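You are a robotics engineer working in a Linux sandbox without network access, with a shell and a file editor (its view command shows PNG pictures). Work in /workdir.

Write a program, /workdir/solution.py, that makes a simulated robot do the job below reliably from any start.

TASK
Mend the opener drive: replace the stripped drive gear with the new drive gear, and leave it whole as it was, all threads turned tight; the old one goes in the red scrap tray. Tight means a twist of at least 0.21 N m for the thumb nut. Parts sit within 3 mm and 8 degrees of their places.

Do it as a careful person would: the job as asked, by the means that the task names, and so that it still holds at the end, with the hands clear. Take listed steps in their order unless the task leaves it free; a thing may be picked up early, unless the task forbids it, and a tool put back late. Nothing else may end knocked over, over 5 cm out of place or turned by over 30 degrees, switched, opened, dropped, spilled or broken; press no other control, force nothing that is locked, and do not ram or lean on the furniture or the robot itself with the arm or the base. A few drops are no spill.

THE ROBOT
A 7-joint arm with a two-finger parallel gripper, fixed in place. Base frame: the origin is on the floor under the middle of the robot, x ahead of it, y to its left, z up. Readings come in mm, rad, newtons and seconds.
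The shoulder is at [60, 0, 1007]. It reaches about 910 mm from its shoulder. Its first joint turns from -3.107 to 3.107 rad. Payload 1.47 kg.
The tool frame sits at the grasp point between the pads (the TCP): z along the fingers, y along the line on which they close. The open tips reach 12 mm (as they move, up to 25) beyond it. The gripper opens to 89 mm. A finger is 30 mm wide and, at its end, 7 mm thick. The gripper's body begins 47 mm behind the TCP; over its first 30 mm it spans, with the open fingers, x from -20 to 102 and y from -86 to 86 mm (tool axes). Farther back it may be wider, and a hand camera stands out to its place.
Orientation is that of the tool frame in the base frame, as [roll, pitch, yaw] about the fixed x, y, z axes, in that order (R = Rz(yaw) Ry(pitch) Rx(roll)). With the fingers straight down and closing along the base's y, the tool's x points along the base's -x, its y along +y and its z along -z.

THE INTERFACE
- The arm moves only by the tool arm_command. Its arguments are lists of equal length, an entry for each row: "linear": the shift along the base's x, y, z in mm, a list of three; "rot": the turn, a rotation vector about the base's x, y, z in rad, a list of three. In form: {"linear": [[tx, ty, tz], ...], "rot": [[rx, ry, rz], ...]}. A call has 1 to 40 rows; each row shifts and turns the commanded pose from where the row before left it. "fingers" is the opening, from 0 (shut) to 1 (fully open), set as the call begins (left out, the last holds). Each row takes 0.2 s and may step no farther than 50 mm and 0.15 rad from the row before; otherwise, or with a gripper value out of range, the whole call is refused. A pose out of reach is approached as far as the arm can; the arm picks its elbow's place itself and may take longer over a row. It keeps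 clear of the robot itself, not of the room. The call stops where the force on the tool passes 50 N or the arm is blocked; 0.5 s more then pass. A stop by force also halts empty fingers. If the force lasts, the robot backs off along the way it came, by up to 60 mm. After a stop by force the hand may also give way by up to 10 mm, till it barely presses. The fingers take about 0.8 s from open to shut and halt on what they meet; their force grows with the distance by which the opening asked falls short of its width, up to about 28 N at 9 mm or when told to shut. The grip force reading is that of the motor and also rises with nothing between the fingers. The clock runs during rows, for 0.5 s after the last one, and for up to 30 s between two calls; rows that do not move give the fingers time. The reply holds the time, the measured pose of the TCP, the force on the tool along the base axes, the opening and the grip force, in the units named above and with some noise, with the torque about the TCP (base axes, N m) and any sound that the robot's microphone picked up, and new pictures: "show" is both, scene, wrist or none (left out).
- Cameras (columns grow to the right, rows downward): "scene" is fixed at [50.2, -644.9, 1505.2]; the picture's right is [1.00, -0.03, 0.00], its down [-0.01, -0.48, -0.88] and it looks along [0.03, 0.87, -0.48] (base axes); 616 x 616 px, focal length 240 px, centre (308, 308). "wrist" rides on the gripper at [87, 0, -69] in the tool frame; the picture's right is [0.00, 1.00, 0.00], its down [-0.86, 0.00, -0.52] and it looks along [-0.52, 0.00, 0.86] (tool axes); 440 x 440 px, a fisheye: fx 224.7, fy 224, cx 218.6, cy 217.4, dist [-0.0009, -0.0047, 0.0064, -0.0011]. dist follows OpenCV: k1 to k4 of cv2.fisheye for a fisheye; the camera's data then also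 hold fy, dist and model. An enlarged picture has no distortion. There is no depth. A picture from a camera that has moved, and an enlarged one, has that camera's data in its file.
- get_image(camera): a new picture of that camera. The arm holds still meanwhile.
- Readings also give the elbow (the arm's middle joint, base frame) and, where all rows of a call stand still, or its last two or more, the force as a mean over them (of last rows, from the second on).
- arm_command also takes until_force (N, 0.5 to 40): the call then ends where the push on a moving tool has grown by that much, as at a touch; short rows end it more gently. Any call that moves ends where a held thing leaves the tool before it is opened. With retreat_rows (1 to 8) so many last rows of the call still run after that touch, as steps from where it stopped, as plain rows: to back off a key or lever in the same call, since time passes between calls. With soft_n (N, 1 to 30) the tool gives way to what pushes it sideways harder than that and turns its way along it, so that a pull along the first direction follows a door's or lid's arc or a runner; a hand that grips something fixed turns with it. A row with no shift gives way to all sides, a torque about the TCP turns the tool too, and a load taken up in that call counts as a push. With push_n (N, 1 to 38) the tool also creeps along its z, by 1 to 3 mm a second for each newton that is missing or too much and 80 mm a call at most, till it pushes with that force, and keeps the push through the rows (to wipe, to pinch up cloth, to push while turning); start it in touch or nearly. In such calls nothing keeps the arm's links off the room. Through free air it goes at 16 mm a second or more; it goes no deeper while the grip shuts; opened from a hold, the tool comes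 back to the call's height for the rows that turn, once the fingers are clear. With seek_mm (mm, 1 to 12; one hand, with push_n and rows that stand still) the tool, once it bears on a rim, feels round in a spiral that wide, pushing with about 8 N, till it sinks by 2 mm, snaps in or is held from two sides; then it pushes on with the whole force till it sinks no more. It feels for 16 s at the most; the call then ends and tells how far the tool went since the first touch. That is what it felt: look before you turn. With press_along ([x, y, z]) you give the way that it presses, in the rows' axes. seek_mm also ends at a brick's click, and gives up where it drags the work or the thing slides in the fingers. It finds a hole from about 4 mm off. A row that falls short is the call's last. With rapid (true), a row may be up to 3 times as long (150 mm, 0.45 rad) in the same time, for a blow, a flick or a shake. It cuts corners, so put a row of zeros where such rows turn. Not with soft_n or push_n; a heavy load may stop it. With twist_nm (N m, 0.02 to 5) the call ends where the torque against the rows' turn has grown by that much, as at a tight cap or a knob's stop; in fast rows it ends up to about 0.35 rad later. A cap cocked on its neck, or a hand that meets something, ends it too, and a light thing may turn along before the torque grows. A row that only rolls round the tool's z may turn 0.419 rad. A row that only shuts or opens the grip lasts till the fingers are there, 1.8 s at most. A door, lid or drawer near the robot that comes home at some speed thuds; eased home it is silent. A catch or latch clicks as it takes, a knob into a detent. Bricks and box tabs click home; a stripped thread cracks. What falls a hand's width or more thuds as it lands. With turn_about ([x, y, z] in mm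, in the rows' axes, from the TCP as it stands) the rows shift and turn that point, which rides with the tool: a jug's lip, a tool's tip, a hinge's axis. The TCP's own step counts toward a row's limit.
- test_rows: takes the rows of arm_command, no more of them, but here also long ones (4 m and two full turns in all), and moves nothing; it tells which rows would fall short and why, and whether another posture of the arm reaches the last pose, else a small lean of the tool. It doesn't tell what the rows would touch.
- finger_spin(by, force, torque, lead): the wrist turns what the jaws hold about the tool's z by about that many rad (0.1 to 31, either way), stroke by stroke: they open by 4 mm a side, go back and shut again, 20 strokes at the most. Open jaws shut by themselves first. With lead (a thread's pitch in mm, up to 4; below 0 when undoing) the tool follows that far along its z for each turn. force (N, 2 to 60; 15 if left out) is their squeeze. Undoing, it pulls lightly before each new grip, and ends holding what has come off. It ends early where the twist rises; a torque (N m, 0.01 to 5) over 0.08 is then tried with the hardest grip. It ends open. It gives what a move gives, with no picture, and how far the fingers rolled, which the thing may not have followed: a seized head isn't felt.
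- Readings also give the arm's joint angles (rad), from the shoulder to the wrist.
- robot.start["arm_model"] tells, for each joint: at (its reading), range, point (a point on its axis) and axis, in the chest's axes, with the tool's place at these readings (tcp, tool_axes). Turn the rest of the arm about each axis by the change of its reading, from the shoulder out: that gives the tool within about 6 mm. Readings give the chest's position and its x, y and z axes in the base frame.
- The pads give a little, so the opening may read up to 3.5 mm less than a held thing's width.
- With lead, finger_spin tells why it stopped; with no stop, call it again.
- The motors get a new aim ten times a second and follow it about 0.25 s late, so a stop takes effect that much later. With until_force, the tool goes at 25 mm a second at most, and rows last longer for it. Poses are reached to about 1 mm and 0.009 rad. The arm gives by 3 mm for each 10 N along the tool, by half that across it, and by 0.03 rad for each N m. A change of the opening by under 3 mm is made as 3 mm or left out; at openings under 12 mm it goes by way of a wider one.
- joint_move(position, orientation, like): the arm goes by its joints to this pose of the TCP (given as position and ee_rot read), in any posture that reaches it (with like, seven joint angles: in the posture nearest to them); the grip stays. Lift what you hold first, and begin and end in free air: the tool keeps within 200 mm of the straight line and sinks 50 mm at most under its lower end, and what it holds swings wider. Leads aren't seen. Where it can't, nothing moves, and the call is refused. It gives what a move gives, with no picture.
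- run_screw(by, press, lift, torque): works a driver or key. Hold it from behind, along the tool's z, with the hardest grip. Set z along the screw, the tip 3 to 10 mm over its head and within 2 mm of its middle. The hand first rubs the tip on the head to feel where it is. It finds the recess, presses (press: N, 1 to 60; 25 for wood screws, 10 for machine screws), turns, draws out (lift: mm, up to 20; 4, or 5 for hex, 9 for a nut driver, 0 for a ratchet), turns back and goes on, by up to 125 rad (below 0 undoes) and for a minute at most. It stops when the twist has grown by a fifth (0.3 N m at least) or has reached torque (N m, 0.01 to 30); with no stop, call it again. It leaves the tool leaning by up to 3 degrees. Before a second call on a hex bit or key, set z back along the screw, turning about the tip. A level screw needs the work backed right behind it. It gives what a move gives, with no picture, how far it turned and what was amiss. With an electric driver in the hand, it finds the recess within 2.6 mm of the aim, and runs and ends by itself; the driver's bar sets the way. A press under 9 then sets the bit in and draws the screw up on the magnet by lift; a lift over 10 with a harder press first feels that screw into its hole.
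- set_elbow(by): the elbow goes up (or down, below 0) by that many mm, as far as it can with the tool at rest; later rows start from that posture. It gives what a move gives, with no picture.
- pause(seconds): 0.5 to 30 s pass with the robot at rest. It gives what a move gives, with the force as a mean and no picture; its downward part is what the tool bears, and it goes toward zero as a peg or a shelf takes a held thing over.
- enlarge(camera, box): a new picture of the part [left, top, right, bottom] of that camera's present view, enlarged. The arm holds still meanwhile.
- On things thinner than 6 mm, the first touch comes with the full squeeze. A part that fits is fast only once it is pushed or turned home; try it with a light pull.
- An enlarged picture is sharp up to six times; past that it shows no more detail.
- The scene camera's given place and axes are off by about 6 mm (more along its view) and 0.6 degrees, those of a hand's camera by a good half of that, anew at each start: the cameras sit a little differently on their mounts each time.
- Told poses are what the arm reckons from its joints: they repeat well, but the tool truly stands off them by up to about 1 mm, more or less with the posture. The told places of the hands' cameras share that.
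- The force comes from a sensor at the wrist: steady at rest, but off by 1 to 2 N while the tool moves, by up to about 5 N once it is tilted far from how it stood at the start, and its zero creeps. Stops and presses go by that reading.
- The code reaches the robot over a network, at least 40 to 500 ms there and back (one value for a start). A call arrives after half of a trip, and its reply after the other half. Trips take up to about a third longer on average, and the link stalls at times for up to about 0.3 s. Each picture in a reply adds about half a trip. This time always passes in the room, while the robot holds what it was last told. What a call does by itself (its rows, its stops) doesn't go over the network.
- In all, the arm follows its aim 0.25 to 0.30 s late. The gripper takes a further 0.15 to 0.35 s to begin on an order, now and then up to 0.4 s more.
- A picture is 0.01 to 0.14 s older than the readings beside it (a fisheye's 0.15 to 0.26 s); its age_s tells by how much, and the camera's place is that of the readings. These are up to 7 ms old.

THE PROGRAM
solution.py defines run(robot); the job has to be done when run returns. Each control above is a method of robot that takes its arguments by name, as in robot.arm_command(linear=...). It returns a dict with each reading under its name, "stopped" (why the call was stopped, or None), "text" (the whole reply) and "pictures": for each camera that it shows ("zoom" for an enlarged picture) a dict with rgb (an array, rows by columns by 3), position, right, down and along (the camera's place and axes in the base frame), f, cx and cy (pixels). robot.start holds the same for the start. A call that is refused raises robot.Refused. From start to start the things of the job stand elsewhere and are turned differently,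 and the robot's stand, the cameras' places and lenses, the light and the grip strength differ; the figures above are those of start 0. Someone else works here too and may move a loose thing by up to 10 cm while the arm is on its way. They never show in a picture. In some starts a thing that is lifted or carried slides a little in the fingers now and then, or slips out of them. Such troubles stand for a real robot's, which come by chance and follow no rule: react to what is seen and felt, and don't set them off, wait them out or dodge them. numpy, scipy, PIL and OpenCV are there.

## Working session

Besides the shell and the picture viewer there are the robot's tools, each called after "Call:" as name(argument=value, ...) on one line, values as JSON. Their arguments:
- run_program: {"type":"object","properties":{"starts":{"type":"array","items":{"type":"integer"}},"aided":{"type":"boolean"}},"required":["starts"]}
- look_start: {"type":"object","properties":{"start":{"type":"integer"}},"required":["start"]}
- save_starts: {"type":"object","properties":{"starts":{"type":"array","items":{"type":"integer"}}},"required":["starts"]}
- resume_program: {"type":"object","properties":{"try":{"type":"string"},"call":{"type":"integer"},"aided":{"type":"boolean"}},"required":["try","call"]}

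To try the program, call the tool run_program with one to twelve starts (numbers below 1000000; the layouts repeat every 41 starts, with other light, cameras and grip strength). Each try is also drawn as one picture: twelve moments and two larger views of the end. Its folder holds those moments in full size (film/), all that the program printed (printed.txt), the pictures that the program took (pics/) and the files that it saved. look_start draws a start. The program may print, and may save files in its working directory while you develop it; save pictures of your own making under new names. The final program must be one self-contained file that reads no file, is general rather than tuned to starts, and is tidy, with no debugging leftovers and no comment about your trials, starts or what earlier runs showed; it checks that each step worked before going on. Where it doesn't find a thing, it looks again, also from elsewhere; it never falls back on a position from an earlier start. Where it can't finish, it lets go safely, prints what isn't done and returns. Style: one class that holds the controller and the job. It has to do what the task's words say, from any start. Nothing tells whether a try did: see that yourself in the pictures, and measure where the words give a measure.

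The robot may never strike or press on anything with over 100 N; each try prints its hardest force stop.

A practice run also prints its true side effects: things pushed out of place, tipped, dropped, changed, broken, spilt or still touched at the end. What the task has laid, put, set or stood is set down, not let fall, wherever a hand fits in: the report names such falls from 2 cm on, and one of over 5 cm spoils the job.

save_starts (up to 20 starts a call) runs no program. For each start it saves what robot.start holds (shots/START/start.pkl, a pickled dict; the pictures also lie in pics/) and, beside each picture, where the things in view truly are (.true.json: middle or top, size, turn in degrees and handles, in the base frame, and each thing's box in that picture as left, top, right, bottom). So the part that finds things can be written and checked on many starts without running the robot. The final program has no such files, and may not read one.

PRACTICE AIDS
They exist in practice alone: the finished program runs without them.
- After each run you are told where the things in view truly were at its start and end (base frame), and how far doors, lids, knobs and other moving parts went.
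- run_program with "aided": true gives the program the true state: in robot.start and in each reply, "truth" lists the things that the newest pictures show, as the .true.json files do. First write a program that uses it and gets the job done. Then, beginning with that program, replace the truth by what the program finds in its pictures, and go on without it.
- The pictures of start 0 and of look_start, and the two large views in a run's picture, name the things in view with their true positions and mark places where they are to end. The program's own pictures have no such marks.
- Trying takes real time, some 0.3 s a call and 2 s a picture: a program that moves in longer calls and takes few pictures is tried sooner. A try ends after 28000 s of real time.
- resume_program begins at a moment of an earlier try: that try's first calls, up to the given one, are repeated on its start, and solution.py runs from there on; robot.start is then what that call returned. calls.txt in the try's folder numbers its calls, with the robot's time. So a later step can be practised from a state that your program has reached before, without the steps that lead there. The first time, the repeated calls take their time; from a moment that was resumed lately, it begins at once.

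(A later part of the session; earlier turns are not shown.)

```bash
cd /workdir; grep -vE "^(chest|\[\])" runs/015_start1/printed.txt | head -90 | cut -c1-140 | sed 's/stopped in row//'
```

```text
press t 433.2 p [649.9, 10.0, 887.0] r [3.14, 0.002, 2.087] F [-1.9, -0.3, 1.3] T [0.07, -0.02, 0.03] w 29.3 ff 27.8 stop None
roll t 439.2 p [649.8, 10.2, 886.1] r [-3.141, 0.003, -1.894] F [-1.0, 0.2, -0.5] T [0.05, -0.07, 0.03] w 29.3 ff 28.2 stop None
   TRUTH [('thumb nut', [650.0, 10.0, 866.0], -92.0, 0)]
test t 441.4 p [649.8, 10.2, 886.2] r [-3.141, 0.003, -1.892] F [0.8, -0.2, -7.6] T [0.04, -0.15, -0.01] w 29.3 ff 28.1 stop None
grip t 444.3 p [649.7, 10.2, 886.1] r [-3.141, 0.003, -1.892] F [-0.5, -0.1, -0.5] T [0.02, -0.06, 0.0] w 42.4 ff 0.1 stop None
to t 445.1 p [650.5, 9.1, 889.4] r [3.138, -0.004, -1.892] F [-0.2, 0.0, -0.4] T [0.0, -0.03, 0.0] w 42.4 ff 0.1 stop None
roll t 447.7 p [650.4, 9.8, 889.2] r [3.136, -0.002, 1.899] F [-0.4, -0.3, -0.3] T [0.05, -0.05, 0.01] w 42.4 ff 0.1 stop None
grip t 449.9 p [650.1, 9.5, 889.1] r [-3.138, -0.002, 1.895] F [-3.3, -0.7, 0.4] T [0.03, -0.03, -0.01] w 29.5 ff 27.6 stop None
press t 450.7 p [650.1, 9.5, 889.1] r [-3.138, -0.002, 1.895] F [-3.9, -0.8, 2.0] T [0.01, 0.0, -0.01] w 29.5 ff 27.5 stop None
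roll t 456.5 p [650.0, 10.0, 888.2] r [3.135, -0.005, -1.89] F [-5.0, 0.0, 1.3] T [0.06, -0.03, 0.04] w 29.3 ff 27.5 stop None
   TRUTH [('thumb nut', [650.0, 10.0, 865.0], 55.0, 0)]
test t 458.5 p [649.9, 10.0, 888.2] r [3.137, -0.005, -1.892] F [-3.1, 0.3, -4.2] T [0.02, -0.08, 0.01] w 29.3 ff 27.8 stop None
grip t 460.9 p [649.9, 10.0, 888.2] r [3.137, -0.005, -1.892] F [-0.5, -0.2, -0.2] T [0.03, -0.05, 0.01] w 42.4 ff 0.2 stop None
to t 461.7 p [651.3, 9.7, 888.3] r [3.141, 0.002, -1.892] F [-0.6, -0.2, -0.4] T [0.04, -0.07, 0.0] w 42.4 ff 0.0 stop None
roll t 464.4 p [650.8, 10.1, 887.9] r [-3.138, 0.002, 1.901] F [0.0, -0.1, -0.8] T [0.02, 0.02, 0.0] w 42.4 ff 0.1 stop None
grip t 466.4 p [650.0, 9.7, 888.0] r [-3.136, 0.004, 1.897] F [-3.2, -0.7, 0.0] T [0.0, -0.03, -0.01] w 29.5 ff 27.7 stop None
press t 467.2 p [650.0, 9.7, 888.0] r [-3.136, 0.004, 1.897] F [-4.3, -1.0, 1.8] T [0.0, 0.01, 0.0] w 29.5 ff 28.0 stop None
roll t 473.0 p [649.9, 10.2, 887.4] r [3.142, -0.002, -1.883] F [-4.8, 0.0, 0.7] T [0.09, 0.05, 0.03] w 29.5 ff 28.2 stop None
   TRUTH [('thumb nut', [650.0, 10.0, 864.0], -160.0, 0)]
test t 475.0 p [650.0, 10.2, 887.5] r [3.138, -0.002, -1.885] F [-3.1, 0.0, -2.3] T [0.1, 0.09, -0.03] w 29.5 ff 28.0 stop None
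grip t 477.2 p [650.7, 10.1, 890.0] r [-3.14, 0.005, -1.885] F [-0.6, -0.3, -0.5] T [0.06, -0.07, 0.01] w 41.6 ff 0.1 stop None
to t 478.0 p [650.1, 9.6, 883.9] r [-3.14, -0.002, -1.887] F [-0.6, -0.5, -0.6] T [0.07, -0.07, 0.0] w 41.6 ff 0.1 stop None
roll t 480.8 p [649.9, 9.5, 883.9] r [-3.142, -0.002, 1.908] F [-0.5, 0.1, -0.5] T [-0.02, -0.05, 0.01] w 41.6 ff 0.0 stop None
grip t 483.0 p [650.1, 9.4, 884.5] r [-3.142, -0.002, 1.906] F [-1.2, -0.6, 2.0] T [0.02, -0.03, 0.01] w 30.0 ff 27.3 stop None
press t 483.8 p [650.1, 9.4, 884.5] r [3.14, -0.002, 1.906] F [-2.1, -0.7, 3.8] T [0.05, -0.05, 0.01] w 30.0 ff 27.3 stop None
roll t 489.6 p [649.8, 11.1, 883.6] r [-3.14, 0.0, -1.883] F [-0.1, 1.5, 2.1] T [0.05, -0.03, 0.04] w 30.0 ff 27.9 stop None
   TRUTH [('thumb nut', [650.0, 10.0, 863.0], -17.0, 0)]
test t 491.6 p [649.9, 11.1, 883.7] r [3.141, 0.002, -1.883] F [2.4, 1.8, -2.3] T [0.1, -0.11, 0.02] w 30.0 ff 27.9 stop None
grip t 494.2 p [649.9, 11.1, 883.7] r [3.141, 0.0, -1.885] F [-0.5, -0.2, -0.8] T [0.03, -0.07, 0.02] w 42.0 ff 0.0 stop None
to t 495.0 p [650.4, 8.4, 885.8] r [3.141, 0.002, -1.885] F [-0.4, -0.3, -0.6] T [0.05, -0.04, 0.01] w 42.0 ff 0.1 stop None
roll t 497.6 p [649.9, 8.9, 884.9] r [-3.14, 0.0, 1.902] F [-0.3, -0.4, -0.9] T [0.08, -0.04, 0.01] w 42.0 ff 0.1 stop None
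grip t 499.6 p [650.3, 8.6, 885.5] r [-3.14, -0.002, 1.902] F [0.1, 0.0, -0.6] T [0.05, -0.06, 0.01] w 29.5 ff 27.3 stop None
press t 500.4 p [650.4, 8.6, 885.5] r [-3.14, -0.002, 1.902] F [-1.0, -0.2, 1.5] T [0.05, -0.05, 0.01] w 29.5 ff 27.5 stop None
roll t 506.3 p [650.2, 11.2, 884.5] r [-3.14, -0.004, -1.887] F [-1.2, 2.4, 0.6] T [0.14, -0.09, 0.03] w 29.5 ff 28.0 stop None
   TRUTH [('thumb nut', [650.0, 10.0, 862.0], 125.0, 0)]
test t 508.2 p [650.2, 11.1, 884.5] r [-3.14, -0.002, -1.888] F [1.0, 2.9, -3.4] T [0.1, -0.19, 0.04] w 29.5 ff 28.3 stop None
grip t 510.6 p [650.2, 11.2, 884.5] r [-3.14, -0.003, -1.888] F [-0.5, -0.2, -0.3] T [0.04, -0.07, 0.01] w 42.0 ff 0.0 stop None
to t 511.4 p [650.2, 7.1, 885.5] r [-3.14, -0.003, -1.888] F [-0.5, -0.1, -0.5] T [0.03, -0.06, 0.0] w 42.0 ff 0.1 stop None
roll t 514.9 p [649.9, 7.3, 885.6] r [-3.138, -0.003, 1.906] F [-0.5, -0.1, -0.5] T [0.03, -0.06, 0.01] w 42.0 ff 0.0 stop None
grip t 517.1 p [650.6, 7.8, 887.1] r [3.142, -0.003, 1.906] F [2.3, 0.2, -0.5] T [0.07, -0.1, 0.01] w 29.3 ff 28.2 stop None
press t 517.9 p [650.6, 7.8, 887.1] r [3.142, -0.003, 1.906] F [0.9, 0.6, 2.4] T [0.06, -0.04, 0.0] w 29.3 ff 27.8 stop None
roll t 523.7 p [650.5, 12.3, 886.1] r [3.142, 0.005, -1.879] F [-0.7, 4.7, 0.9] T [0.11, -0.18, 0.03] w 28.8 ff 27.7 stop None
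   TRUTH [('thumb nut', [650.0, 10.0, 861.0], -92.0, 0)]
test t 525.6 p [650.6, 12.3, 886.1] r [3.14, 0.005, -1.879] F [1.6, 4.8, -2.6] T [0.1, -0.25, 0.0] w 29.3 ff 27.7 stop None
grip t 528.4 p [650.5, 12.3, 886.1] r [3.14, 0.005, -1.879] F [-0.4, -0.3, -0.6] T [0.05, -0.05, 0.01] w 42.4 ff 0.0 stop None
to t 530.0 p [649.9, 5.3, 882.4] r [-3.137, -0.002, -1.888] F [-0.4, -0.4, -0.4] T [0.06, -0.04, 0.01] w 42.4 ff 0.0 stop None
roll t 532.8 p [650.1, 5.4, 883.1] r [3.14, -0.002, 1.901] F [-0.6, -0.5, -0.6] T [0.08, -0.08, 0.0] w 42.4 ff 0.1 stop None
grip t 535.0 p [651.2, 5.8, 882.5] r [3.141, 0.0, 1.899] F [2.3, 0.4, -0.3] T [0.13, -0.2, -0.01] w 29.5 ff 27.8 stop None
press t 535.8 p [651.1, 5.8, 882.4] r [3.141, 0.0, 1.899] F [3.1, 0.9, -0.2] T [0.14, -0.13, -0.03] w 29.5 ff 28.2 stop None
roll t 542.8 p [651.1, 13.7, 881.3] r [-3.14, 0.005, -1.875] F [2.9, 9.4, -0.4] T [0.33, -0.17, 0.04] w 29.3 ff 28.1 stop None
   TRUTH [('thumb nut', [650.0, 10.0, 861.0], 57.0, 0)]
test t 544.8 p [651.0, 13.7, 881.3] r [-3.138, 0.005, -1.875] F [6.5, 8.7, -1.7] T [0.31, -0.27, 0.04] w 29.3 ff 27.6 stop None
grip t 547.8 p [651.1, 13.7, 881.3] r [-3.138, 0.007, -1.878] F [-0.6, -0.6, -0.3] T [0.1, -0.08, 0.01] w 42.4 ff 0.1 stop None
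to t 548.6 p [648.3, 1.3, 883.8] r [3.141, -0.012, -1.887] F [-0.6, -0.5, -0.4] T [0.1, -0.08, 0.01] w 42.4 ff 0.0 stop None
roll t 551.2 p [648.4, 1.6, 883.5] r [3.138, -0.017, 1.907] F [-0.6, -0.2, -0.4] T [0.05, -0.08, 0.0] w 42.4 ff 0.0 stop None
grip t 553.5 p [651.9, 2.9, 885.1] r [3.131, -0.007, 1.908] F [8.5, 1.2, -0.5] T [0.1, -0.12, -0.04] w 29.5 ff 27.5 stop None
press t 554.3 p [651.9, 2.9, 885.1] r [3.131, -0.007, 1.908] F [9.0, 1.3, -0.5] T [0.1, -0.14, -0.05] w 29.5 ff 28.0 stop None
roll t 562.5 p [651.4, 15.4, 883.6] r [-3.14, 0.007, -1.886] F [6.8, 13.5, -0.5] T [0.41, -0.25, 0.05] w 28.8 ff 27.9 stop None
   TRUTH [('thumb nut', [650.0, 10.0, 860.0], -93.0, 0)]
test t 564.5 p [651.4, 15.3, 883.6] r [-3.14, 0.007, -1.89] F [7.9, 13.9, -2.5] T [0.4, -0.3, 0.06] w 28.8 ff 28.1 stop None
grip t 566.9 p [651.4, 15.5, 883.6] r [-3.14, 0.009, -1.892] F [-0.4, -0.6, -0.5] T [0.11, -0.05, 0.01] w 42.4 ff 0.1 stop None
to t 567.7 p [646.8, -3.4, 882.3] r [3.14, -0.021, -1.902] F [-0.6, 0.2, -0.2] T [0.01, -0.07, 0.0] w 42.4 ff 0.0 stop None
roll t 570.3 p [647.6, -4.4, 882.2] r [3.136, -0.017, 1.906] F [1.6, -0.6, -1.3] T [0.09, -0.08, -0.02] w 42.8 ff 1.5 stop None
grip t 572.5 p [653.2, -1.6, 883.4] r [3.121, -0.019, 1.895] F [16.4, 2.5, -0.3] T [0.09, -0.27, -0.18] w 29.3 ff 28.0 stop None
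press t 573.3 p [653.2, -1.6, 883.4] r [3.121, -0.019, 1.895] F [16.8, 2.1, -0.4] T [0.1, -0.24, -0.19] w 29.3 ff 27.9 stop None
roll t 575.3 p [644.2, -1.0, 882.3] r [-3.135, -0.019, 1.094] F [-2.6, -1.1, 0.5] T [0.12, -0.01, 0.0] w 29.3 ff 28.0 stop  7:
 7: the torque grew by the amount asked; the commanded pose is now the measured one
   TRUTH [('thumb nut', [650.0, 10.0, 860.0], -11.0, 0)]
tight t 576.2 p [643.9, -0.9, 882.3] r [-3.134, -0.019, 1.066] F [-1.4, -0.4, -0.5] T [0.12, -0.02, 0.04] w 29.3 ff 27.7 stop None
   TRUTH [('thumb nut', [650.0, 10.0, 860.0], -12.0, 0)]
tight t 577.2 p [643.8, -0.6, 882.6] r [-3.134, -0.019, 1.04] F [-3.2, 0.8, 0.3] T [0.07, -0.07, 0.08] w 29.3 ff 27.6 stop None
   TRUTH [('thumb nut', [650.0, 10.0, 860.0], -14.0, 0)]
tight t 578.1 p [643.6, -0.4, 882.6] r [-3.133, -0.019, 1.014] F [-5.6, 0.0, 0.7] T [0.09, -0.13, 0.09] w 29.3 ff 27.9 stop None
   TRUTH [('thumb nut', [650.0, 10.0, 860.0], -16.0, 0)]
tight t 579.0 p [643.3, -0.2, 882.6] r [-3.135, -0.023, 0.979] F [-5.3, 0.1, 1.0] T [0.04, 0.03, 0.09] w 29.3 ff 28.2 stop None
   TRUTH [('thumb nut', [650.0, 10.0, 860.0], -17.0, 0)]
tight t 579.9 p [643.0, 0.0, 882.6] r [-3.133, -0.023, 0.951] F [-6.9, 0.7, 1.1] T [0.07, -0.1, 0.12] w 29.3 ff 28.3 stop None
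   TRUTH [('thumb nut', [650.0, 10.0, 860.0], -19.0, 0)]
tight t 580.9 p [642.4, 0.1, 882.7] r [-3.131, -0.021, 0.918] F [-7.3, 0.6, 1.0] T [0.06, -0.12, 0.12] w 29.3 ff 27.9 stop None
   TRUTH [('thumb nut', [650.0, 10.0, 860.0], -21.0, 0)]
tight t 581.8 p [642.1, 0.4, 882.7] r [-3.131, -0.017, 0.888] F [-6.5, 0.5, 1.2] T [0.25, 0.09, 0.1] w 29.3 ff 27.7 stop None
   TRUTH [('thumb nut', [650.0, 10.0, 860.0], -23.0, 0)]
tight t 582.7 p [641.9, 0.6, 882.7] r [-3.131, -0.017, 0.861] F [-7.9, 1.2, 1.8] T [0.16, 0.07, 0.12] w 29.3 ff 27.6 stop None
   TRUTH [('thumb nut', [650.0, 10.0, 860.0], -24.0, 0)]
tight t 583.8 p [641.8, 0.8, 882.5] r [-3.131, -0.019, 0.831] F [-7.9, 1.6, 2.2] T [0.14, 0.15, 0.12] w 29.3 ff 27.6 stop None
   TRUTH [('thumb nut', [650.0, 10.0, 860.0], -26.0, 0)]
tight t 584.7 p [641.6, 1.0, 882.5] r [-3.129, -0.017, 0.801] F [-8.5, 1.7, 1.7] T [0.04, -0.07, 0.14] w 29.3 ff 27.9 stop None
   TRUTH [('thumb nut', [650.0, 10.0, 860.0], -28.0, 0)]
tight t 585.6 p [641.4, 1.3, 882.5] r [-3.131, -0.017, 0.773] F [-11.8, 2.0, 3.3] T [0.1, 0.14, 0.17] w 29.3 ff 28.3 stop None
   TRUTH [('thumb nut', [650.0, 10.0, 860.0], -29.0, 0)]
```

```bash
cd /workdir; cat > aided.py <<'E'
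import numpy as np, cv2, pickle
from scipy.spatial.transform import Rotation as Rot
Z=np.array([0,0,1.])
def wrap(a): return (a+np.pi)%(2*np.pi)-np.pi
def tool_R(h, pitch=0.0, roll=0.0):
    return (Rot.from_euler('ZYX', [h,-pitch,roll]) * Rot.from_euler('xyz', [np.pi, 0, np.pi])).as_matrix()
def project(c, P):
    d = np.asarray(P, float) - c['position']
    x, y, z = d @ c['right'], d @ c['down'], d @ c['along']
    r = np.hypot(x, y) + 1e-9; th = np.arctan2(r, z); k = c['dist']
    td = th * (1 + k[0]*th**2 + k[1]*th**4 + k[2]*th**6 + k[3]*th**8)
    return np.stack([c['cx'] + c['f']*td*x/r, c['cy'] + c['fy']*td*y/r], -1)
def tip(w): return np.interp(w,[0,18,24,30,36,44,50,60,76,89],[24.1,25.2,25.1,24.7,24.2,23.4,22.8,21.1,16.9,12.4])
NAMES={'nut':'thumb nut','limit':'limit gear','bracket':'shaft bracket','bush':'bronze bushing','old':'stripped drive gear','new':'new drive gear','tray':'red scrap tray'}
# width, height, seat, tip height above the part's foot
PART={'nut':(30,12,852,2),'limit':(32,16,836,2.5),'bracket':(36,10,825,1.5),'bush':(22,14,822,4.3),'old':(28,36,786,24),'new':(28,36,786,24)}
class J:
    def __init__(s, robot):
        s.r=robot; s.last=robot.start; s.data=[]; s.T={}
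        p,R=s.pose(); c=s.lens=robot.start['pictures']['wrist']
        s.mp=R.T@(c['position']-p); s.mR=R.T@np.array([c['right'],c['down'],c['along']]).T
        s.note(robot.start,'start')
    def note(s,r,tag):
        for t in r.get('truth') or []:
            o=s.T.get(t['name'])
            if o and 'centre' in t and t['name']!=getattr(s,'held',None) and np.linalg.norm(np.array(t['centre'])-o['centre'])>3: print('!!MOVED',tag,t['name'],o['centre'],o['yaw'],'->',t['centre'],t['yaw'],t['tilt'],'time',s.last['time_s'])
            s.T[t['name']]=t
    def pose(s): return np.array(s.last['position']), Rot.from_euler('xyz', s.last['ee_rot']).as_matrix()
    def say(s, tag=''):
        l = s.last
        print(tag, 't', l['time_s'], 'p', l['position'], 'r', l['ee_rot'], 'F', l['force'], 'T', l['torque'], 'w', l['grip_width'], 'ff', l['finger_force'], 'q7', l['joint angles'][6], (l['stopped'] or '')[:150], [x for x in l['text'].split('\n') if x.split(':')[0] not in ('time_s','position','ee_rot','force','mean force','torque','grip_width','finger_force','joint angles','elbow','chest position','chest axes',"joints allow a turn about the tool's z of") and not x.startswith('stopped')] or '')
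    def rows(s, lin, rot, tag='', **kw):
        s.last = s.r.arm_command(linear=np.array(lin,float).tolist(), rot=np.array(rot,float).tolist(), **kw)
        st=s.last['stopped']; p,R=s.pose()
        if st and 'row\'s line' in st:
            tot=np.sum(lin,0); L=np.linalg.norm(tot)
            if L>1e-6: s.cmd = s.cmd + tot/L*((p-s.cmd)@tot/L)
        elif st or 'soft_n' in kw or 'push_n' in kw:
            s.cmd=p; s.CR=R
        else:
            s.cmd = s.cmd+np.sum(lin,0)
            for w in rot: s.CR = Rot.from_rotvec(w).as_matrix()@s.CR
        if tag: s.say(tag)
        return s.last
    def sync(s):
        p,R=s.pose(); e=s.cmd-p; w=Rot.from_matrix(s.CR@R.T).as_rotvec()
        s.cmd=p+np.clip(e,-0.6,0.6); s.CR=Rot.from_rotvec(np.clip(w,-0.006,0.006)).as_matrix()@R
        return np.abs(e).max()>0.9 or np.abs(w).max()>0.009
    def line(s,p,R=None,step=30,tag='line',**kw):
        R=s.CR if R is None else R
        d=np.array(p,float)-s.cmd; w=Rot.from_matrix(R@s.CR.T).as_rotvec()
        n=int(min(40,max(1,np.ceil(np.linalg.norm(d)/step),np.ceil(np.linalg.norm(w)/0.13))))
        return s.rows([d/n]*n,[w/n]*n,tag,**kw)
    def head(s): return np.arctan2(s.CR[0,1]*-1, s.CR[1,1])
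    def roll(s,a,dz=0,step=0.35,tag='roll',**kw):
        n=int(min(40,max(1,np.ceil(abs(a)/step))))
        return s.rows([Z*dz/n]*n,[Z*a/n]*n,tag,**kw)
    def q7(s): return s.last['joint angles'][6]
    def turn(s,h):
        a=wrap(h-s.head())
        if abs(s.q7()-a)>np.pi: a-=np.sign(a)*2*np.pi
        if abs(a)>0.5: s.roll(a,tag='')
    def to(s,p,R=None,fine=False,**kw):
        R=s.CR if R is None else R
        s.line(p,R,tag='to',**kw)
        if s.last['stopped']: return
        if s.sync() and fine: s.line(p,R,tag='fix'); s.sync()
    def grip(s,w): s.rows([Z*0],[Z*0],'grip',fingers=float(w/89))
    def shot(s,tag,P=None,rad=None):
        if P is None: r=s.r.get_image(camera='wrist')
        else:
            p,R=s.pose(); A=R@s.mR
            c=dict(s.lens,position=p+R@s.mp,right=A[:,0],down=A[:,1],along=A[:,2])
            q=project(c,P); h=max(37,c['f']*np.arctan(rad/np.linalg.norm(P-c['position'])))
            q=np.clip(q,h,440-h)
            r=s.r.enlarge(camera='wrist',box=[int(q[0]-h),int(q[1]-h),int(q[0]-h)+int(2*h),int(q[1]-h)+int(2*h)])
        s.note(r,tag)
        s.data.append(dict(tag=tag,pic=list(r['pictures'].values())[0],pos=s.last['position'],rot=s.last['ee_rot'],w=s.last['grip_width'],truth=dict(s.T),seen=[t['name'] for t in r.get('truth') or []]))
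    def where(s,n): return np.array(s.T[NAMES[n]]['centre'],float)
    def wait(s): s.last=s.r.pause(seconds=0.5)
    def inhand(s,n,tag):
        s.shot(tag+'_full')
        p,R=s.pose(); t=s.T[NAMES[n]]
        o=R.T@(np.array(t['centre'])-p)
        print('HAND',tag,n,np.round(o,1),'tilt',t['tilt'],'yaw',round(np.degrees(wrap(np.radians(t['yaw'])-s.head()))),'w',s.last['grip_width'], 'truth', t['centre'])
        s.shot(tag,p-Z*(25 if n in('old','new') else 18),48 if n in('old','new','bracket') else 26)
        if np.linalg.norm(o)>45: raise RuntimeError('dropped '+n)
        return np.array(t['centre'])-p
    def spot(s,n):
        obs=[(s.where(k),r) for k,r in (('new',36),('tray',88),('nut',16),('limit',16),('bush',15)) if NAMES[k] in s.T and s.where(k)[2]<790]
        if s.where('bracket')[2]<790: obs+=[(s.where('bracket')+s.U*k,22) for k in (-45,-22,0,22,45)]
        best=None
        for u in range(-120,215,5):
            for v in range(-130,50,5):
                pts=[(u+k,v) for k in ((-45,-22,0,22,45) if n=='bracket' else (0,))]
                cl=min(np.hypot(max(abs(a)-80,0),max(abs(b)-60,0))-22 for a,b in pts)
                if max(a for a,b in pts)>205: continue
                if v>-110 and u<185: continue
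                for o,r in obs: cl=min(cl,min(np.linalg.norm((s.C+s.U*a+s.V*b-o)[:2])-r-22 for a,b in pts))
                sc=min(cl,25)-0.02*np.hypot(u+60,v)
                if best is None or sc>best[0]: best=(sc,u,v)
        print('spot',n,best)
        return s.C+s.U*best[1]+s.V*best[2]
    def pick(s,n,h=None):
        w,H,seat,g=PART[n]; h=s.h0 if h is None else h
        s.held=None
        for k in range(3):
            c=s.where(n)
            s.to([*c[:2],905],tool_R(h),fingers=(w+14)/89); s.shot('pick_%s_hi'%n)
            s.shot('pick_%s_hiz'%n,c,110)
            if np.linalg.norm(s.where(n)-c)<3: break
        if c[2]<790:
            s.to([*c[:2],c[2]+H/2+45]); s.wait(); s.shot('pick_%s_lo'%n,c,w/2+14 if n not in('new','bracket') else 50); s.shot('pick_%s_lof'%n)
            c=s.where(n)
        else: c[:2]=s.C[:2]
        s.to([*c[:2],c[2]-H/2+g+tip(w)],fine=True,step=8)
        s.held=NAMES[n]
        s.grip(0); s.inhand(n,'grip_'+n)
        s.to([*c[:2],900+(20 if n in('old','new') else 0)],step=6); s.inhand(n,'lift_'+n)
    def park(s,n,P=None,floor=740):
        w,H,seat,g=PART[n]
        P=s.spot(n) if P is None else P
        s.to([*P[:2],s.cmd[2]],tool_R(s.h0),step=20); s.inhand(n,'over_'+n)
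        z=floor+g+tip(w)
        s.to([*P[:2],z+10],step=15); s.inhand(n,'low_'+n)
        s.line([*P[:2],z-8],step=1.5,until_force=3,tag='down')
        s.grip(w+12); s.to([*P[:2],z+45]); s.wait(); s.shot('parked_%s_full'%n); s.shot('parked_'+n,np.array([*P[:2],750]),w/2+14 if n not in('old','bracket') else 50); s.held=None
        s.to([*P[:2],905])
    def fit(s,n,h=None):
        w,H,seat,g=PART[n]; h=s.h0 if h is None else h
        z0=864+g+tip(w)+8
        s.to([*s.C[:2],max(z0,s.cmd[2])],tool_R(h),step=20); s.wait()
        o=s.inhand(n,'hover_'+n); o[:2]*=np.abs(o[:2])>1.0
        A=np.array([*(s.C-o)[:2],0])
        s.to(A+Z*z0,fine=True)
        if n=='nut': s.roll(s.q7()+1.9); s.sync(); seat+=9.4
        z=seat+H/2-o[2]
        for k in range(6):
            s.line([*s.cmd[:2],z-3],step=2,until_force=10,tag='INS')
            if s.pose()[0][2]<z+1.2: break
            s.rows([Z*0]*10,[Z*0]*10,'seek',push_n=8,soft_n=2)
            if s.pose()[0][2]<z+1.2: break
        s.inhand(n,'in_'+n)
        if n!='nut':
            s.grip(w+12); s.to(s.C+Z*905); s.wait(); s.shot('fitted_%s_full'%n); s.shot('fitted_'+n,s.C+Z*830,50); s.held=None
            print('FITTED',s.T[NAMES[n]])
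    def unscrew(s):
        s.to(s.C+Z*905,tool_R(s.h0),fingers=42/89); s.roll(s.q7()-2.0); z=878.7
        s.held=NAMES['nut']
        for k in range(14):
            s.to(s.C+Z*z,fine=True,step=8); s.grip(0)
            s.line(s.cmd+Z*1.3,tag='')
            a=s.q7()+2.0; s.roll(a,a*1.5/2/np.pi,step=0.3); z+=a*1.5/2/np.pi
            s.rows([Z*1.5,Z*0,Z*0],[Z*0]*3,'test')
            if s.last['force'][2]>-2.5: break
            s.line(s.cmd-Z*2.8,tag=''); s.grip(42); s.roll(s.q7()-2.0,step=0.4,tag=''); s.sync()
        s.to(s.C+Z*905,step=5); s.turn(s.h0); s.to(s.C+Z*905,tool_R(s.h0)); s.inhand('nut','lift_nut')
    def screw(s):
        z=s.pose()[0][2]
        for k in range(14):
            s.line([*s.cmd[:2],z-1.2],tag='')
            a=s.q7()-2.0; q=s.q7()
            s.roll(a,a*1.5/2/np.pi,step=0.2,twist_nm=0.13)
            z-=(s.q7()-q)*1.5/2/np.pi
            if s.last['stopped']: break
            s.line(s.cmd+Z*1.2,tag=''); s.grip(42); s.roll(s.q7()+2.0,step=0.4,tag=''); s.sync(); s.to(s.C+Z*z,tool_R(s.head()),fine=True); s.grip(0)
        for i in range(30):
            s.rows([Z*0]*3,[-Z*0.03,Z*0,Z*0],'tight')
            if s.last['torque'][2]>0.4: break
        s.grip(42); s.to(s.C+Z*905); s.turn(s.h0); s.to(s.C+Z*905,tool_R(s.h0)); s.wait(); s.shot('end_full'); s.shot('end',s.C+Z*850,40)
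    def run(s):
        b=s.T['shaft bracket']; s.C=np.array([*b['centre'][:2],0.]); s.h0=h0=np.radians(b['yaw'])
        s.U=np.array([np.cos(h0),np.sin(h0),0]); s.V=np.cross(Z,s.U)
        p=s.C-s.V*60+Z*1010; az=np.arctan2(p[1],p[0]-60); R=tool_R(h0)
        s.last=s.r.joint_move(position=p.tolist(),orientation=Rot.from_matrix(R).as_euler('xyz').tolist(),like=[az,0.3,0,1.4,0,1.4,wrap(az-h0-np.pi)]); s.cmd=p; s.CR=R; s.say('jm'); print(s.last['joint angles'])
        s.wait(); s.shot('ov0'); s.shot('ov0z',s.C+Z*800,110)
        for i,(dh,du,dv,z,pitch,roll) in enumerate([(0,0,0,960,0,0),(0,0,0,900,0,0),(0,-30,0,925,0.35,0),(0,30,0,935,-0.35,0),(-1.6,0,0,900,0,0),(-1.6,0,-30,935,0,0.3),(-1.6,30,0,935,0,-0.3),(-3.14,0,0,900,0,0),(-3.14,0,30,960,0,0)]):
            if i==3: s.to(s.C+Z*935,tool_R(h0))
            s.turn(h0+dh); s.to(s.C+s.U*du+s.V*dv+Z*z,tool_R(h0+dh,pitch,roll)); s.wait()
            s.shot('cal%d'%i,s.C+Z*845,70); s.shot('calz%d'%i,s.C+Z*864,22)
        for i,(dh,du,dv) in enumerate([(-3.14,-140,-40),(-3.14,100,-40),(0,160,-40),(0,0,-110)]):
            s.to([*s.cmd[:2],1000]); s.turn(h0+dh); s.to(s.C+s.U*du+s.V*dv+Z*1000,tool_R(h0+dh)); s.wait(); s.shot('sv%d'%i); s.shot('svz%d'%i,s.C+s.U*du+s.V*dv+Z*740,190)
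        s.unscrew(); s.park('nut')
        for n in ('limit','bracket','bush'): s.pick(n); s.park(n)
        s.pick('old'); s.shot('tray_look'); s.park('old',s.where('tray'),744)
        s.to(s.C+Z*905); s.wait(); s.shot('bare',s.C+Z*820,50); s.shot('bare_full')
        c=s.where('new'); s.to([*c[:2],905]); s.shot('new_look'); c=s.where('new')
        y=np.radians(s.T[NAMES['new']]['yaw']); d=wrap(2*(y-h0))/2
        o=(c-s.C)[:2]; side=abs(o@s.V[:2])>abs(o@s.U[:2])
        s.pick('new'); s.turn(h0)
        d=wrap(2*(np.radians(s.T[NAMES['new']]['yaw'])-h0))/2
        h=h0-d if -d<0.4 else h0-d-np.pi
        s.turn(h); s.fit('new',h); s.turn(h0)
        for n in ('bush','bracket','limit','nut'): s.pick(n); s.fit(n)
        s.screw()
def run(robot):
    j=J(robot)
    try: j.run()
    except RuntimeError as e:
        print('FAIL',e); j.wait(); j.wait(); j.to([*j.cmd[:2],960]); j.shot('fail')
    finally: pickle.dump(j.data,open('data.pkl','wb'))
E
cp aided.py solution.py
```

```text
(no output)
```

Call:
run_program(starts=[0,2], aided=true)

```text
start 0: the program crashed; ended at 16 s after 22 calls; force stops 0; side effects: none; picture: runs/016_start0/film.png
truly, at the start (base frame, mm): new drive gear middle [592.0, 390.0, 758.0], turned -156.0 degrees; shaft bracket middle [488.0, 502.0, 830.0], turned -45.0 degrees; limit gear middle [488.0, 502.0, 844.0], turned -45.0 degrees; thumb nut middle [488.0, 502.0, 858.0], turned -45.0 degrees; stripped drive gear middle [488.0, 502.0, 804.0], turned -45.0 degrees; scrap top [313.0, 592.0, 744.0], turned -68.0 degrees; red scrap tray middle [313.0, 592.0, 755.0], turned -68.0 degrees
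truly, at the end (base frame, mm): new drive gear middle [592.0, 390.0, 758.0], turned -156.0 degrees; shaft bracket middle [488.0, 502.0, 830.0], turned -45.0 degrees; limit gear middle [488.0, 502.0, 844.0], turned -45.0 degrees; thumb nut middle [488.0, 502.0, 858.0], turned -45.0 degrees; stripped drive gear middle [488.0, 502.0, 804.0], turned -45.0 degrees; scrap top [313.0, 592.0, 744.0], turned -68.0 degrees; leaflet middle [588.0, 717.0, 873.0], turned -38.0 degrees; red scrap tray middle [313.0, 592.0, 755.0], turned -68.0 degrees
jm t 1.8 p [445.6, 459.6, 1010.5] r [-3.138, -0.002, 2.353] F [0.1, 0.0, 0.1] T [0.0, 0.02, -0.01] w 88.8 ff 0.0 q7 -1.477  
[0.857, 0.447, 0.019, 1.321, -0.005, 1.377, -1.477]
to t 4.5 p [487.9, 501.7, 960.4] r [-3.138, -0.003, 2.355] F [0.1, 0.0, 0.4] T [0.0, 0.02, -0.01] w 88.8 ff 0.0 q7 -1.485  
to t 6.9 p [488.2, 501.7, 900.2] r [-3.138, -0.002, 2.355] F [0.3, -0.4, 0.5] T [0.05, 0.04, 0.0] w 88.8 ff 0.1 q7 -1.48  
to t 10.4 p [467.2, 522.2, 924.9] r [3.141, 0.346, 2.353] F [0.0, 0.0, 0.2] T [0.02, 0.02, 0.0] w 88.8 ff 0.1 q7 -1.29  
to t 13.1 p [487.9, 502.9, 934.5] r [3.14, 0.001, 2.358] F [-0.5, 0.0, 0.4] T [0.01, -0.07, -0.02] w 88.8 ff 0.2 q7 -1.478  
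to t 14.3 p [508.7, 481.6, 934.9] r [3.138, -0.349, 2.361] F [0.0, -0.2, -0.2] T [0.04, 0.02, -0.02] w 88.8 ff 0.1 q7 -1.698  
Traceback (most recent call last):
  File "solution.py", line 198, in run
    try: j.run()
         ~~~~~^^
  File "solution.py", line 179, in run
    s.turn(h0+dh); s.to(s.C+s.U*du+s.V*dv+Z*z,tool_R(h0+dh,pitch,roll)); s.wait()
    ~~~~~~^^^^^^^
  File "solution.py", line 62, in turn
    if abs(a)>0.5: s.roll(a,tag='')
                   ~~~~~~^^^^^^^^^^
  File "solution.py", line 57, in roll
    return s.rows([Z*dz/n]*n,[Z*a/n]*n,tag,**kw)
           ~~~~~~^^^^^^^^^^^^^^^^^^^^^^^^^^^^^^^
  File "solution.py", line 33, in rows
    s.last = s.r.arm_command(linear=np.array(lin,float).tolist(), rot=np.array(rot,float).tolist(), **kw)
             ~~~~~~~~~~~~~~~^^^^^^^^^^^^^^^^^^^^^^^^^^^^^^^^^^^^^^^^^^^^^^^^^^^^^^^^^^^^^^^^^^^^^^^^^^^^^
Refused: row 1 steps farther than a row can; nothing moved

start 2: the program crashed; ended at 15 s after 22 calls; force stops 0; side effects: none; picture: runs/016_start2/film.png
truly, at the start (base frame, mm): new drive gear middle [510.0, 308.0, 758.0], turned -130.0 degrees; shaft bracket middle [417.0, 431.0, 830.0], turned -45.0 degrees; limit gear middle [417.0, 431.0, 844.0], turned -45.0 degrees; thumb nut middle [417.0, 431.0, 858.0], turned -45.0 degrees; stripped drive gear middle [417.0, 431.0, 804.0], turned -45.0 degrees; scrap top [266.0, 560.0, 744.0], turned -19.0 degrees; red scrap tray middle [266.0, 560.0, 755.0], turned -19.0 degrees; seed fence middle [6.0, 678.0, 763.0], turned -45.0 degrees
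truly, at the end (base frame, mm): new drive gear middle [510.0, 308.0, 758.0], turned -130.0 degrees; shaft bracket middle [417.0, 431.0, 830.0], turned -45.0 degrees; limit gear middle [417.0, 431.0, 844.0], turned -45.0 degrees; thumb nut middle [417.0, 431.0, 858.0], turned -45.0 degrees; stripped drive gear middle [417.0, 431.0, 804.0], turned -45.0 degrees; scrap top [266.0, 560.0, 744.0], turned -19.0 degrees; red scrap tray middle [266.0, 560.0, 755.0], turned -19.0 degrees; leaflet middle [653.0, 699.0, 873.0], turned -63.0 degrees
jm t 1.5 p [375.7, 387.7, 1009.5] r [-3.138, -0.003, 2.358] F [0.0, 0.1, 0.1] T [-0.02, -0.01, 0.0] w 88.7 ff 0.0 q7 -1.48  
[0.976, 0.079, -0.094, 1.824, 0.012, 1.241, -1.48]
to t 4.2 p [417.7, 431.4, 960.5] r [-3.14, 0.004, 2.358] F [-0.1, 0.0, 0.5] T [0.01, -0.03, 0.0] w 88.7 ff 0.1 q7 -1.497  
to t 6.9 p [416.5, 430.5, 899.8] r [-3.14, 0.004, 2.358] F [0.2, 0.3, -0.2] T [-0.04, 0.02, 0.0] w 88.7 ff 0.0 q7 -1.497  
to t 9.7 p [395.7, 452.3, 924.6] r [-3.141, 0.346, 2.356] F [-0.3, 0.0, -0.3] T [-0.01, -0.04, 0.01] w 88.7 ff 0.0 q7 -1.182  
to t 12.6 p [417.1, 430.7, 935.5] r [3.136, 0.002, 2.358] F [0.2, 0.0, 0.0] T [-0.01, 0.04, 0.0] w 88.7 ff 0.0 q7 -1.492  
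to t 13.9 p [437.3, 410.6, 934.9] r [-3.139, -0.353, 2.36] F [0.1, -0.5, 0.1] T [0.1, -0.01, -0.02] w 88.7 ff 0.0 q7 -1.841  
Traceback (most recent call last):
  File "solution.py", line 198, in run
    try: j.run()
         ~~~~~^^
  File "solution.py", line 179, in run
    s.turn(h0+dh); s.to(s.C+s.U*du+s.V*dv+Z*z,tool_R(h0+dh,pitch,roll)); s.wait()
    ~~~~~~^^^^^^^
  File "solution.py", line 62, in turn
    if abs(a)>0.5: s.roll(a,tag='')
                   ~~~~~~^^^^^^^^^^
  File "solution.py", line 57, in roll
    return s.rows([Z*dz/n]*n,[Z*a/n]*n,tag,**kw)
           ~~~~~~^^^^^^^^^^^^^^^^^^^^^^^^^^^^^^^
  File "solution.py", line 33, in rows
    s.last = s.r.arm_command(linear=np.array(lin,float).tolist(), rot=np.array(rot,float).tolist(), **kw)
             ~~~~~~~~~~~~~~~^^^^^^^^^^^^^^^^^^^^^^^^^^^^^^^^^^^^^^^^^^^^^^^^^^^^^^^^^^^^^^^^^^^^^^^^^^^^^
Refused: row 1 steps farther than a row can; nothing moved
```

```bash
cd /workdir; python3 - <<'E'
s=open('aided.py').read()
s=s.replace("if abs(a)>0.5: s.roll(a,tag='')","if abs(a)>0.5: s.roll(a,tag='',step=0.14)")
s=s.replace("return s.rows([Z*dz/n]*n,[Z*a/n]*n,tag,**kw)","return s.rows([Z*dz/n]*n,[(-s.CR[:,2] if step>0.15 else Z)*a/n]*n,tag,**kw)")
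open('aided.py','w').write(s)
E
cp aided.py solution.py
```

```text
(no output)
```

Call:
run_program(starts=[0,2], aided=true)

```text
start 0: the program ran to its end; ended at 337 s after 287 calls; force stops 0; side effects: none; picture: runs/017_start0/film.png
truly, at the start (base frame, mm): new drive gear middle [592.0, 390.0, 758.0], turned -156.0 degrees; shaft bracket middle [488.0, 502.0, 830.0], turned -45.0 degrees; limit gear middle [488.0, 502.0, 844.0], turned -45.0 degrees; thumb nut middle [488.0, 502.0, 858.0], turned -45.0 degrees; stripped drive gear middle [488.0, 502.0, 804.0], turned -45.0 degrees; scrap top [313.0, 592.0, 744.0], turned -68.0 degrees; red scrap tray middle [313.0, 592.0, 755.0], turned -68.0 degrees
truly, at the end (base frame, mm): new drive gear middle [661.0, 416.0, 758.0], turned -155.0 degrees; bronze bushing middle [588.0, 312.0, 747.0], turned -45.0 degrees; shaft bracket middle [488.0, 347.0, 745.0], turned -45.0 degrees; limit gear middle [411.0, 423.0, 748.0], turned -39.0 degrees; leaflet middle [588.0, 717.0, 873.0], turned -38.0 degrees
0, 591.0, 773.0]
down t 313.8 p [313.8, 592.0, 792.7] r [-3.138, 0.0, 2.354] F [-0.2, -0.2, 0.4] T [0.06, -0.02, 0.0] w 28.0 ff 28.2 q7 -1.033 stopped in row 10: the force on the tool changed by as much as was asked; the commanded pose now lies on the row's line, as far along as the tool got 
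grip t 315.3 p [313.8, 592.0, 792.7] r [-3.138, 0.0, 2.354] F [-0.2, -0.3, -0.3] T [0.04, -0.02, -0.01] w 40.0 ff 0.1 q7 -1.033  
to t 316.4 p [312.9, 591.8, 837.8] r [-3.138, 0.0, 2.354] F [0.0, -0.2, -0.5] T [0.02, 0.01, -0.01] w 40.0 ff 0.1 q7 -1.044  
to t 319.0 p [313.3, 591.7, 904.8] r [-3.138, 0.0, 2.354] F [-0.2, -0.2, -0.5] T [0.02, -0.03, -0.02] w 40.0 ff 0.0 q7 -1.059  
to t 321.1 p [487.8, 502.0, 905.1] r [-3.138, -0.002, 2.356] F [-0.2, -0.1, -0.1] T [0.02, -0.02, 0.0] w 40.0 ff 0.1 q7 -1.379  
to t 324.6 p [615.7, 436.6, 904.2] r [-3.136, 0.0, 2.354] F [-0.2, -0.3, 0.0] T [0.04, -0.02, -0.01] w 40.0 ff 0.0 q7 -1.648  ['out of reach, approached as far as the arm can: row 6 (row 6: the arm is stretched; short by 23.0 mm and 0.0 rad)']
to t 325.6 p [618.7, 434.5, 904.3] r [-3.14, 0.0, 2.354] F [0.0, -0.2, -0.1] T [0.03, 0.02, -0.02] w 40.0 ff 0.1 q7 -1.651  ['out of reach, approached as far as the arm can: row 1 (row 1: the arm is stretched; short by 21.0 mm and 0.0 rad)']
to t 327.1 p [634.2, 426.3, 869.7] r [-3.142, 0.0, 2.356] F [0.0, -0.2, -0.2] T [0.03, 0.0, -0.01] w 40.0 ff 0.0 q7 -1.679  ['out of reach, approached as far as the arm can: row 2 (row 2: the arm is stretched; short by 9.0 mm and 0.0 rad)']
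to t 330.5 p [646.9, 419.6, 825.5] r [-3.142, 0.0, 2.356] F [-0.4, -0.6, -0.4] T [0.08, -0.05, -0.01] w 40.0 ff 0.1 q7 -1.712  ['out of reach, approached as far as the arm can: row 7 (row 7: the arm is stretched; short by 8.0 mm and 0.0 rad)']
fix t 331.9 p [652.2, 417.1, 808.2] r [3.136, -0.001, 2.356] F [-0.1, -0.3, -0.1] T [0.05, -0.01, -0.01] w 40.0 ff 0.1 q7 -1.723  ['out of reach, approached as far as the arm can: row 2 (row 2: the arm is stretched; short by 20.0 mm and 0.0 rad)']
grip t 333.4 p [652.2, 417.1, 808.1] r [3.136, -0.001, 2.356] F [-0.1, -0.3, -0.2] T [0.05, -0.02, -0.01] w 0.0 ff 20.9 q7 -1.723  
HAND grip_new new [-7.   5.2 50.1] tilt 0 yaw -110 w 0.0 truth [661.0, 416.0, 758.0]
FAIL dropped new
to t 336.9 p [650.7, 415.9, 833.5] r [3.134, 0.0, 2.356] F [0.0, 0.0, 0.0] T [0.01, 0.01, -0.02] w 0.0 ff 21.3 q7 -1.724  ['out of reach, approached as far as the arm can: row 2 (row 2: the arm is stretched; short by 26.0 mm and 0.0 rad)']

start 2: the program ran to its end; ended at 203 s after 160 calls; force stops 0; side effects: none; picture: runs/017_start2/film.png
truly, at the start (base frame, mm): new drive gear middle [510.0, 308.0, 758.0], turned -130.0 degrees; shaft bracket middle [417.0, 431.0, 830.0], turned -45.0 degrees; limit gear middle [417.0, 431.0, 844.0], turned -45.0 degrees; thumb nut middle [417.0, 431.0, 858.0], turned -45.0 degrees; stripped drive gear middle [417.0, 431.0, 804.0], turned -45.0 degrees; scrap top [266.0, 560.0, 744.0], turned -19.0 degrees; red scrap tray middle [266.0, 560.0, 755.0], turned -19.0 degrees; seed fence middle [6.0, 678.0, 763.0], turned -45.0 degrees
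truly, at the end (base frame, mm): new drive gear middle [510.0, 308.0, 758.0], turned -130.0 degrees; shaft bracket middle [417.0, 431.0, 830.0], turned -45.0 degrees; limit gear middle [417.0, 431.0, 844.0], turned -45.0 degrees; thumb nut middle [297.0, 395.0, 746.0], turned -70.0 degrees; stripped drive gear middle [417.0, 431.0, 804.0], turned -45.0 degrees; scrap top [266.0, 560.0, 744.0], turned -19.0 degrees; red scrap tray middle [266.0, 560.0, 755.0], turned -19.0 degrees; feeder perch middle [69.0, 741.0, 771.0], turned -45.0 degrees; seed fence middle [6.0, 678.0, 763.0], turned -45.0 degrees
.477  
HAND lift_nut nut [-0.6 -1.  20.6] tilt 0 yaw -1 w 30.1 truth [417.0, 430.0, 885.0]
spot nut (np.float64(22.8), -60, -110)
to t 197.1 p [296.7, 395.4, 905.7] r [3.14, 0.0, 2.356] F [-0.4, 0.3, -0.8] T [-0.03, -0.06, -0.01] w 30.1 ff 27.9 q7 -1.321  
!!MOVED over_nut_full feeder perch [99.0, 771.0, 771.0] -45.0 -> [69.0, 741.0, 771.0] -45.0 0 time 197.1
!!MOVED over_nut_full seed fence [6.0, 678.0, 763.0] -45.0 -> [36.0, 708.0, 763.0] -45.0 0 time 197.1
!!MOVED over_nut_full feeder perch [69.0, 741.0, 771.0] -45.0 -> [99.0, 771.0, 771.0] -45.0 0 time 197.1
HAND over_nut nut [-0.5 -1.5 20.7] tilt 0 yaw -1 w 30.1 truth [296.0, 394.0, 885.0]
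!!MOVED over_nut seed fence [36.0, 708.0, 763.0] -45.0 -> [6.0, 678.0, 763.0] -45.0 0 time 197.1
!!MOVED over_nut feeder perch [99.0, 771.0, 771.0] -45.0 -> [69.0, 741.0, 771.0] -45.0 0 time 197.1
!!MOVED over_nut seed fence [6.0, 678.0, 763.0] -45.0 -> [36.0, 708.0, 763.0] -45.0 0 time 197.1
!!MOVED over_nut feeder perch [69.0, 741.0, 771.0] -45.0 -> [99.0, 771.0, 771.0] -45.0 0 time 197.1
to t 198.8 p [296.4, 395.3, 846.4] r [-3.141, 0.0, 2.354] F [-0.5, 0.4, -0.2] T [-0.06, -0.08, -0.01] w 0.0 ff 22.8 q7 -1.311 stopped in row 5: the held thing left the tool; the commanded pose is now the measured one ['heard: thud']
!!MOVED low_nut_full seed fence [36.0, 708.0, 763.0] -45.0 -> [6.0, 678.0, 763.0] -45.0 0 time 198.8
!!MOVED low_nut_full seed fence [6.0, 678.0, 763.0] -45.0 -> [36.0, 708.0, 763.0] -45.0 0 time 198.8
!!MOVED low_nut_full feeder perch [99.0, 771.0, 771.0] -45.0 -> [69.0, 741.0, 771.0] -45.0 0 time 198.8
!!MOVED low_nut_full feeder perch [69.0, 741.0, 771.0] -45.0 -> [99.0, 771.0, 771.0] -45.0 0 time 198.8
HAND low_nut nut [ -0.6   0.3 100.4] tilt 0 yaw -25 w 0.0 truth [297.0, 395.0, 746.0]
!!MOVED low_nut seed fence [36.0, 708.0, 763.0] -45.0 -> [6.0, 678.0, 763.0] -45.0 0 time 198.8
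!!MOVED low_nut seed fence [6.0, 678.0, 763.0] -45.0 -> [36.0, 708.0, 763.0] -45.0 0 time 198.8
!!MOVED low_nut feeder perch [99.0, 771.0, 771.0] -45.0 -> [69.0, 741.0, 771.0] -45.0 0 time 198.8
!!MOVED low_nut feeder perch [69.0, 741.0, 771.0] -45.0 -> [99.0, 771.0, 771.0] -45.0 0 time 198.8
FAIL dropped nut
to t 202.9 p [296.3, 394.7, 959.8] r [3.14, -0.002, 2.354] F [-0.2, 0.0, -0.5] T [0.01, -0.04, -0.01] w 0.0 ff 22.8 q7 -1.326  
!!MOVED fail feeder perch [99.0, 771.0, 771.0] -45.0 -> [69.0, 741.0, 771.0] -45.0 0 time 202.9
!!MOVED fail seed fence [36.0, 708.0, 763.0] -45.0 -> [6.0, 678.0, 763.0] -45.0 0 time 202.9
```

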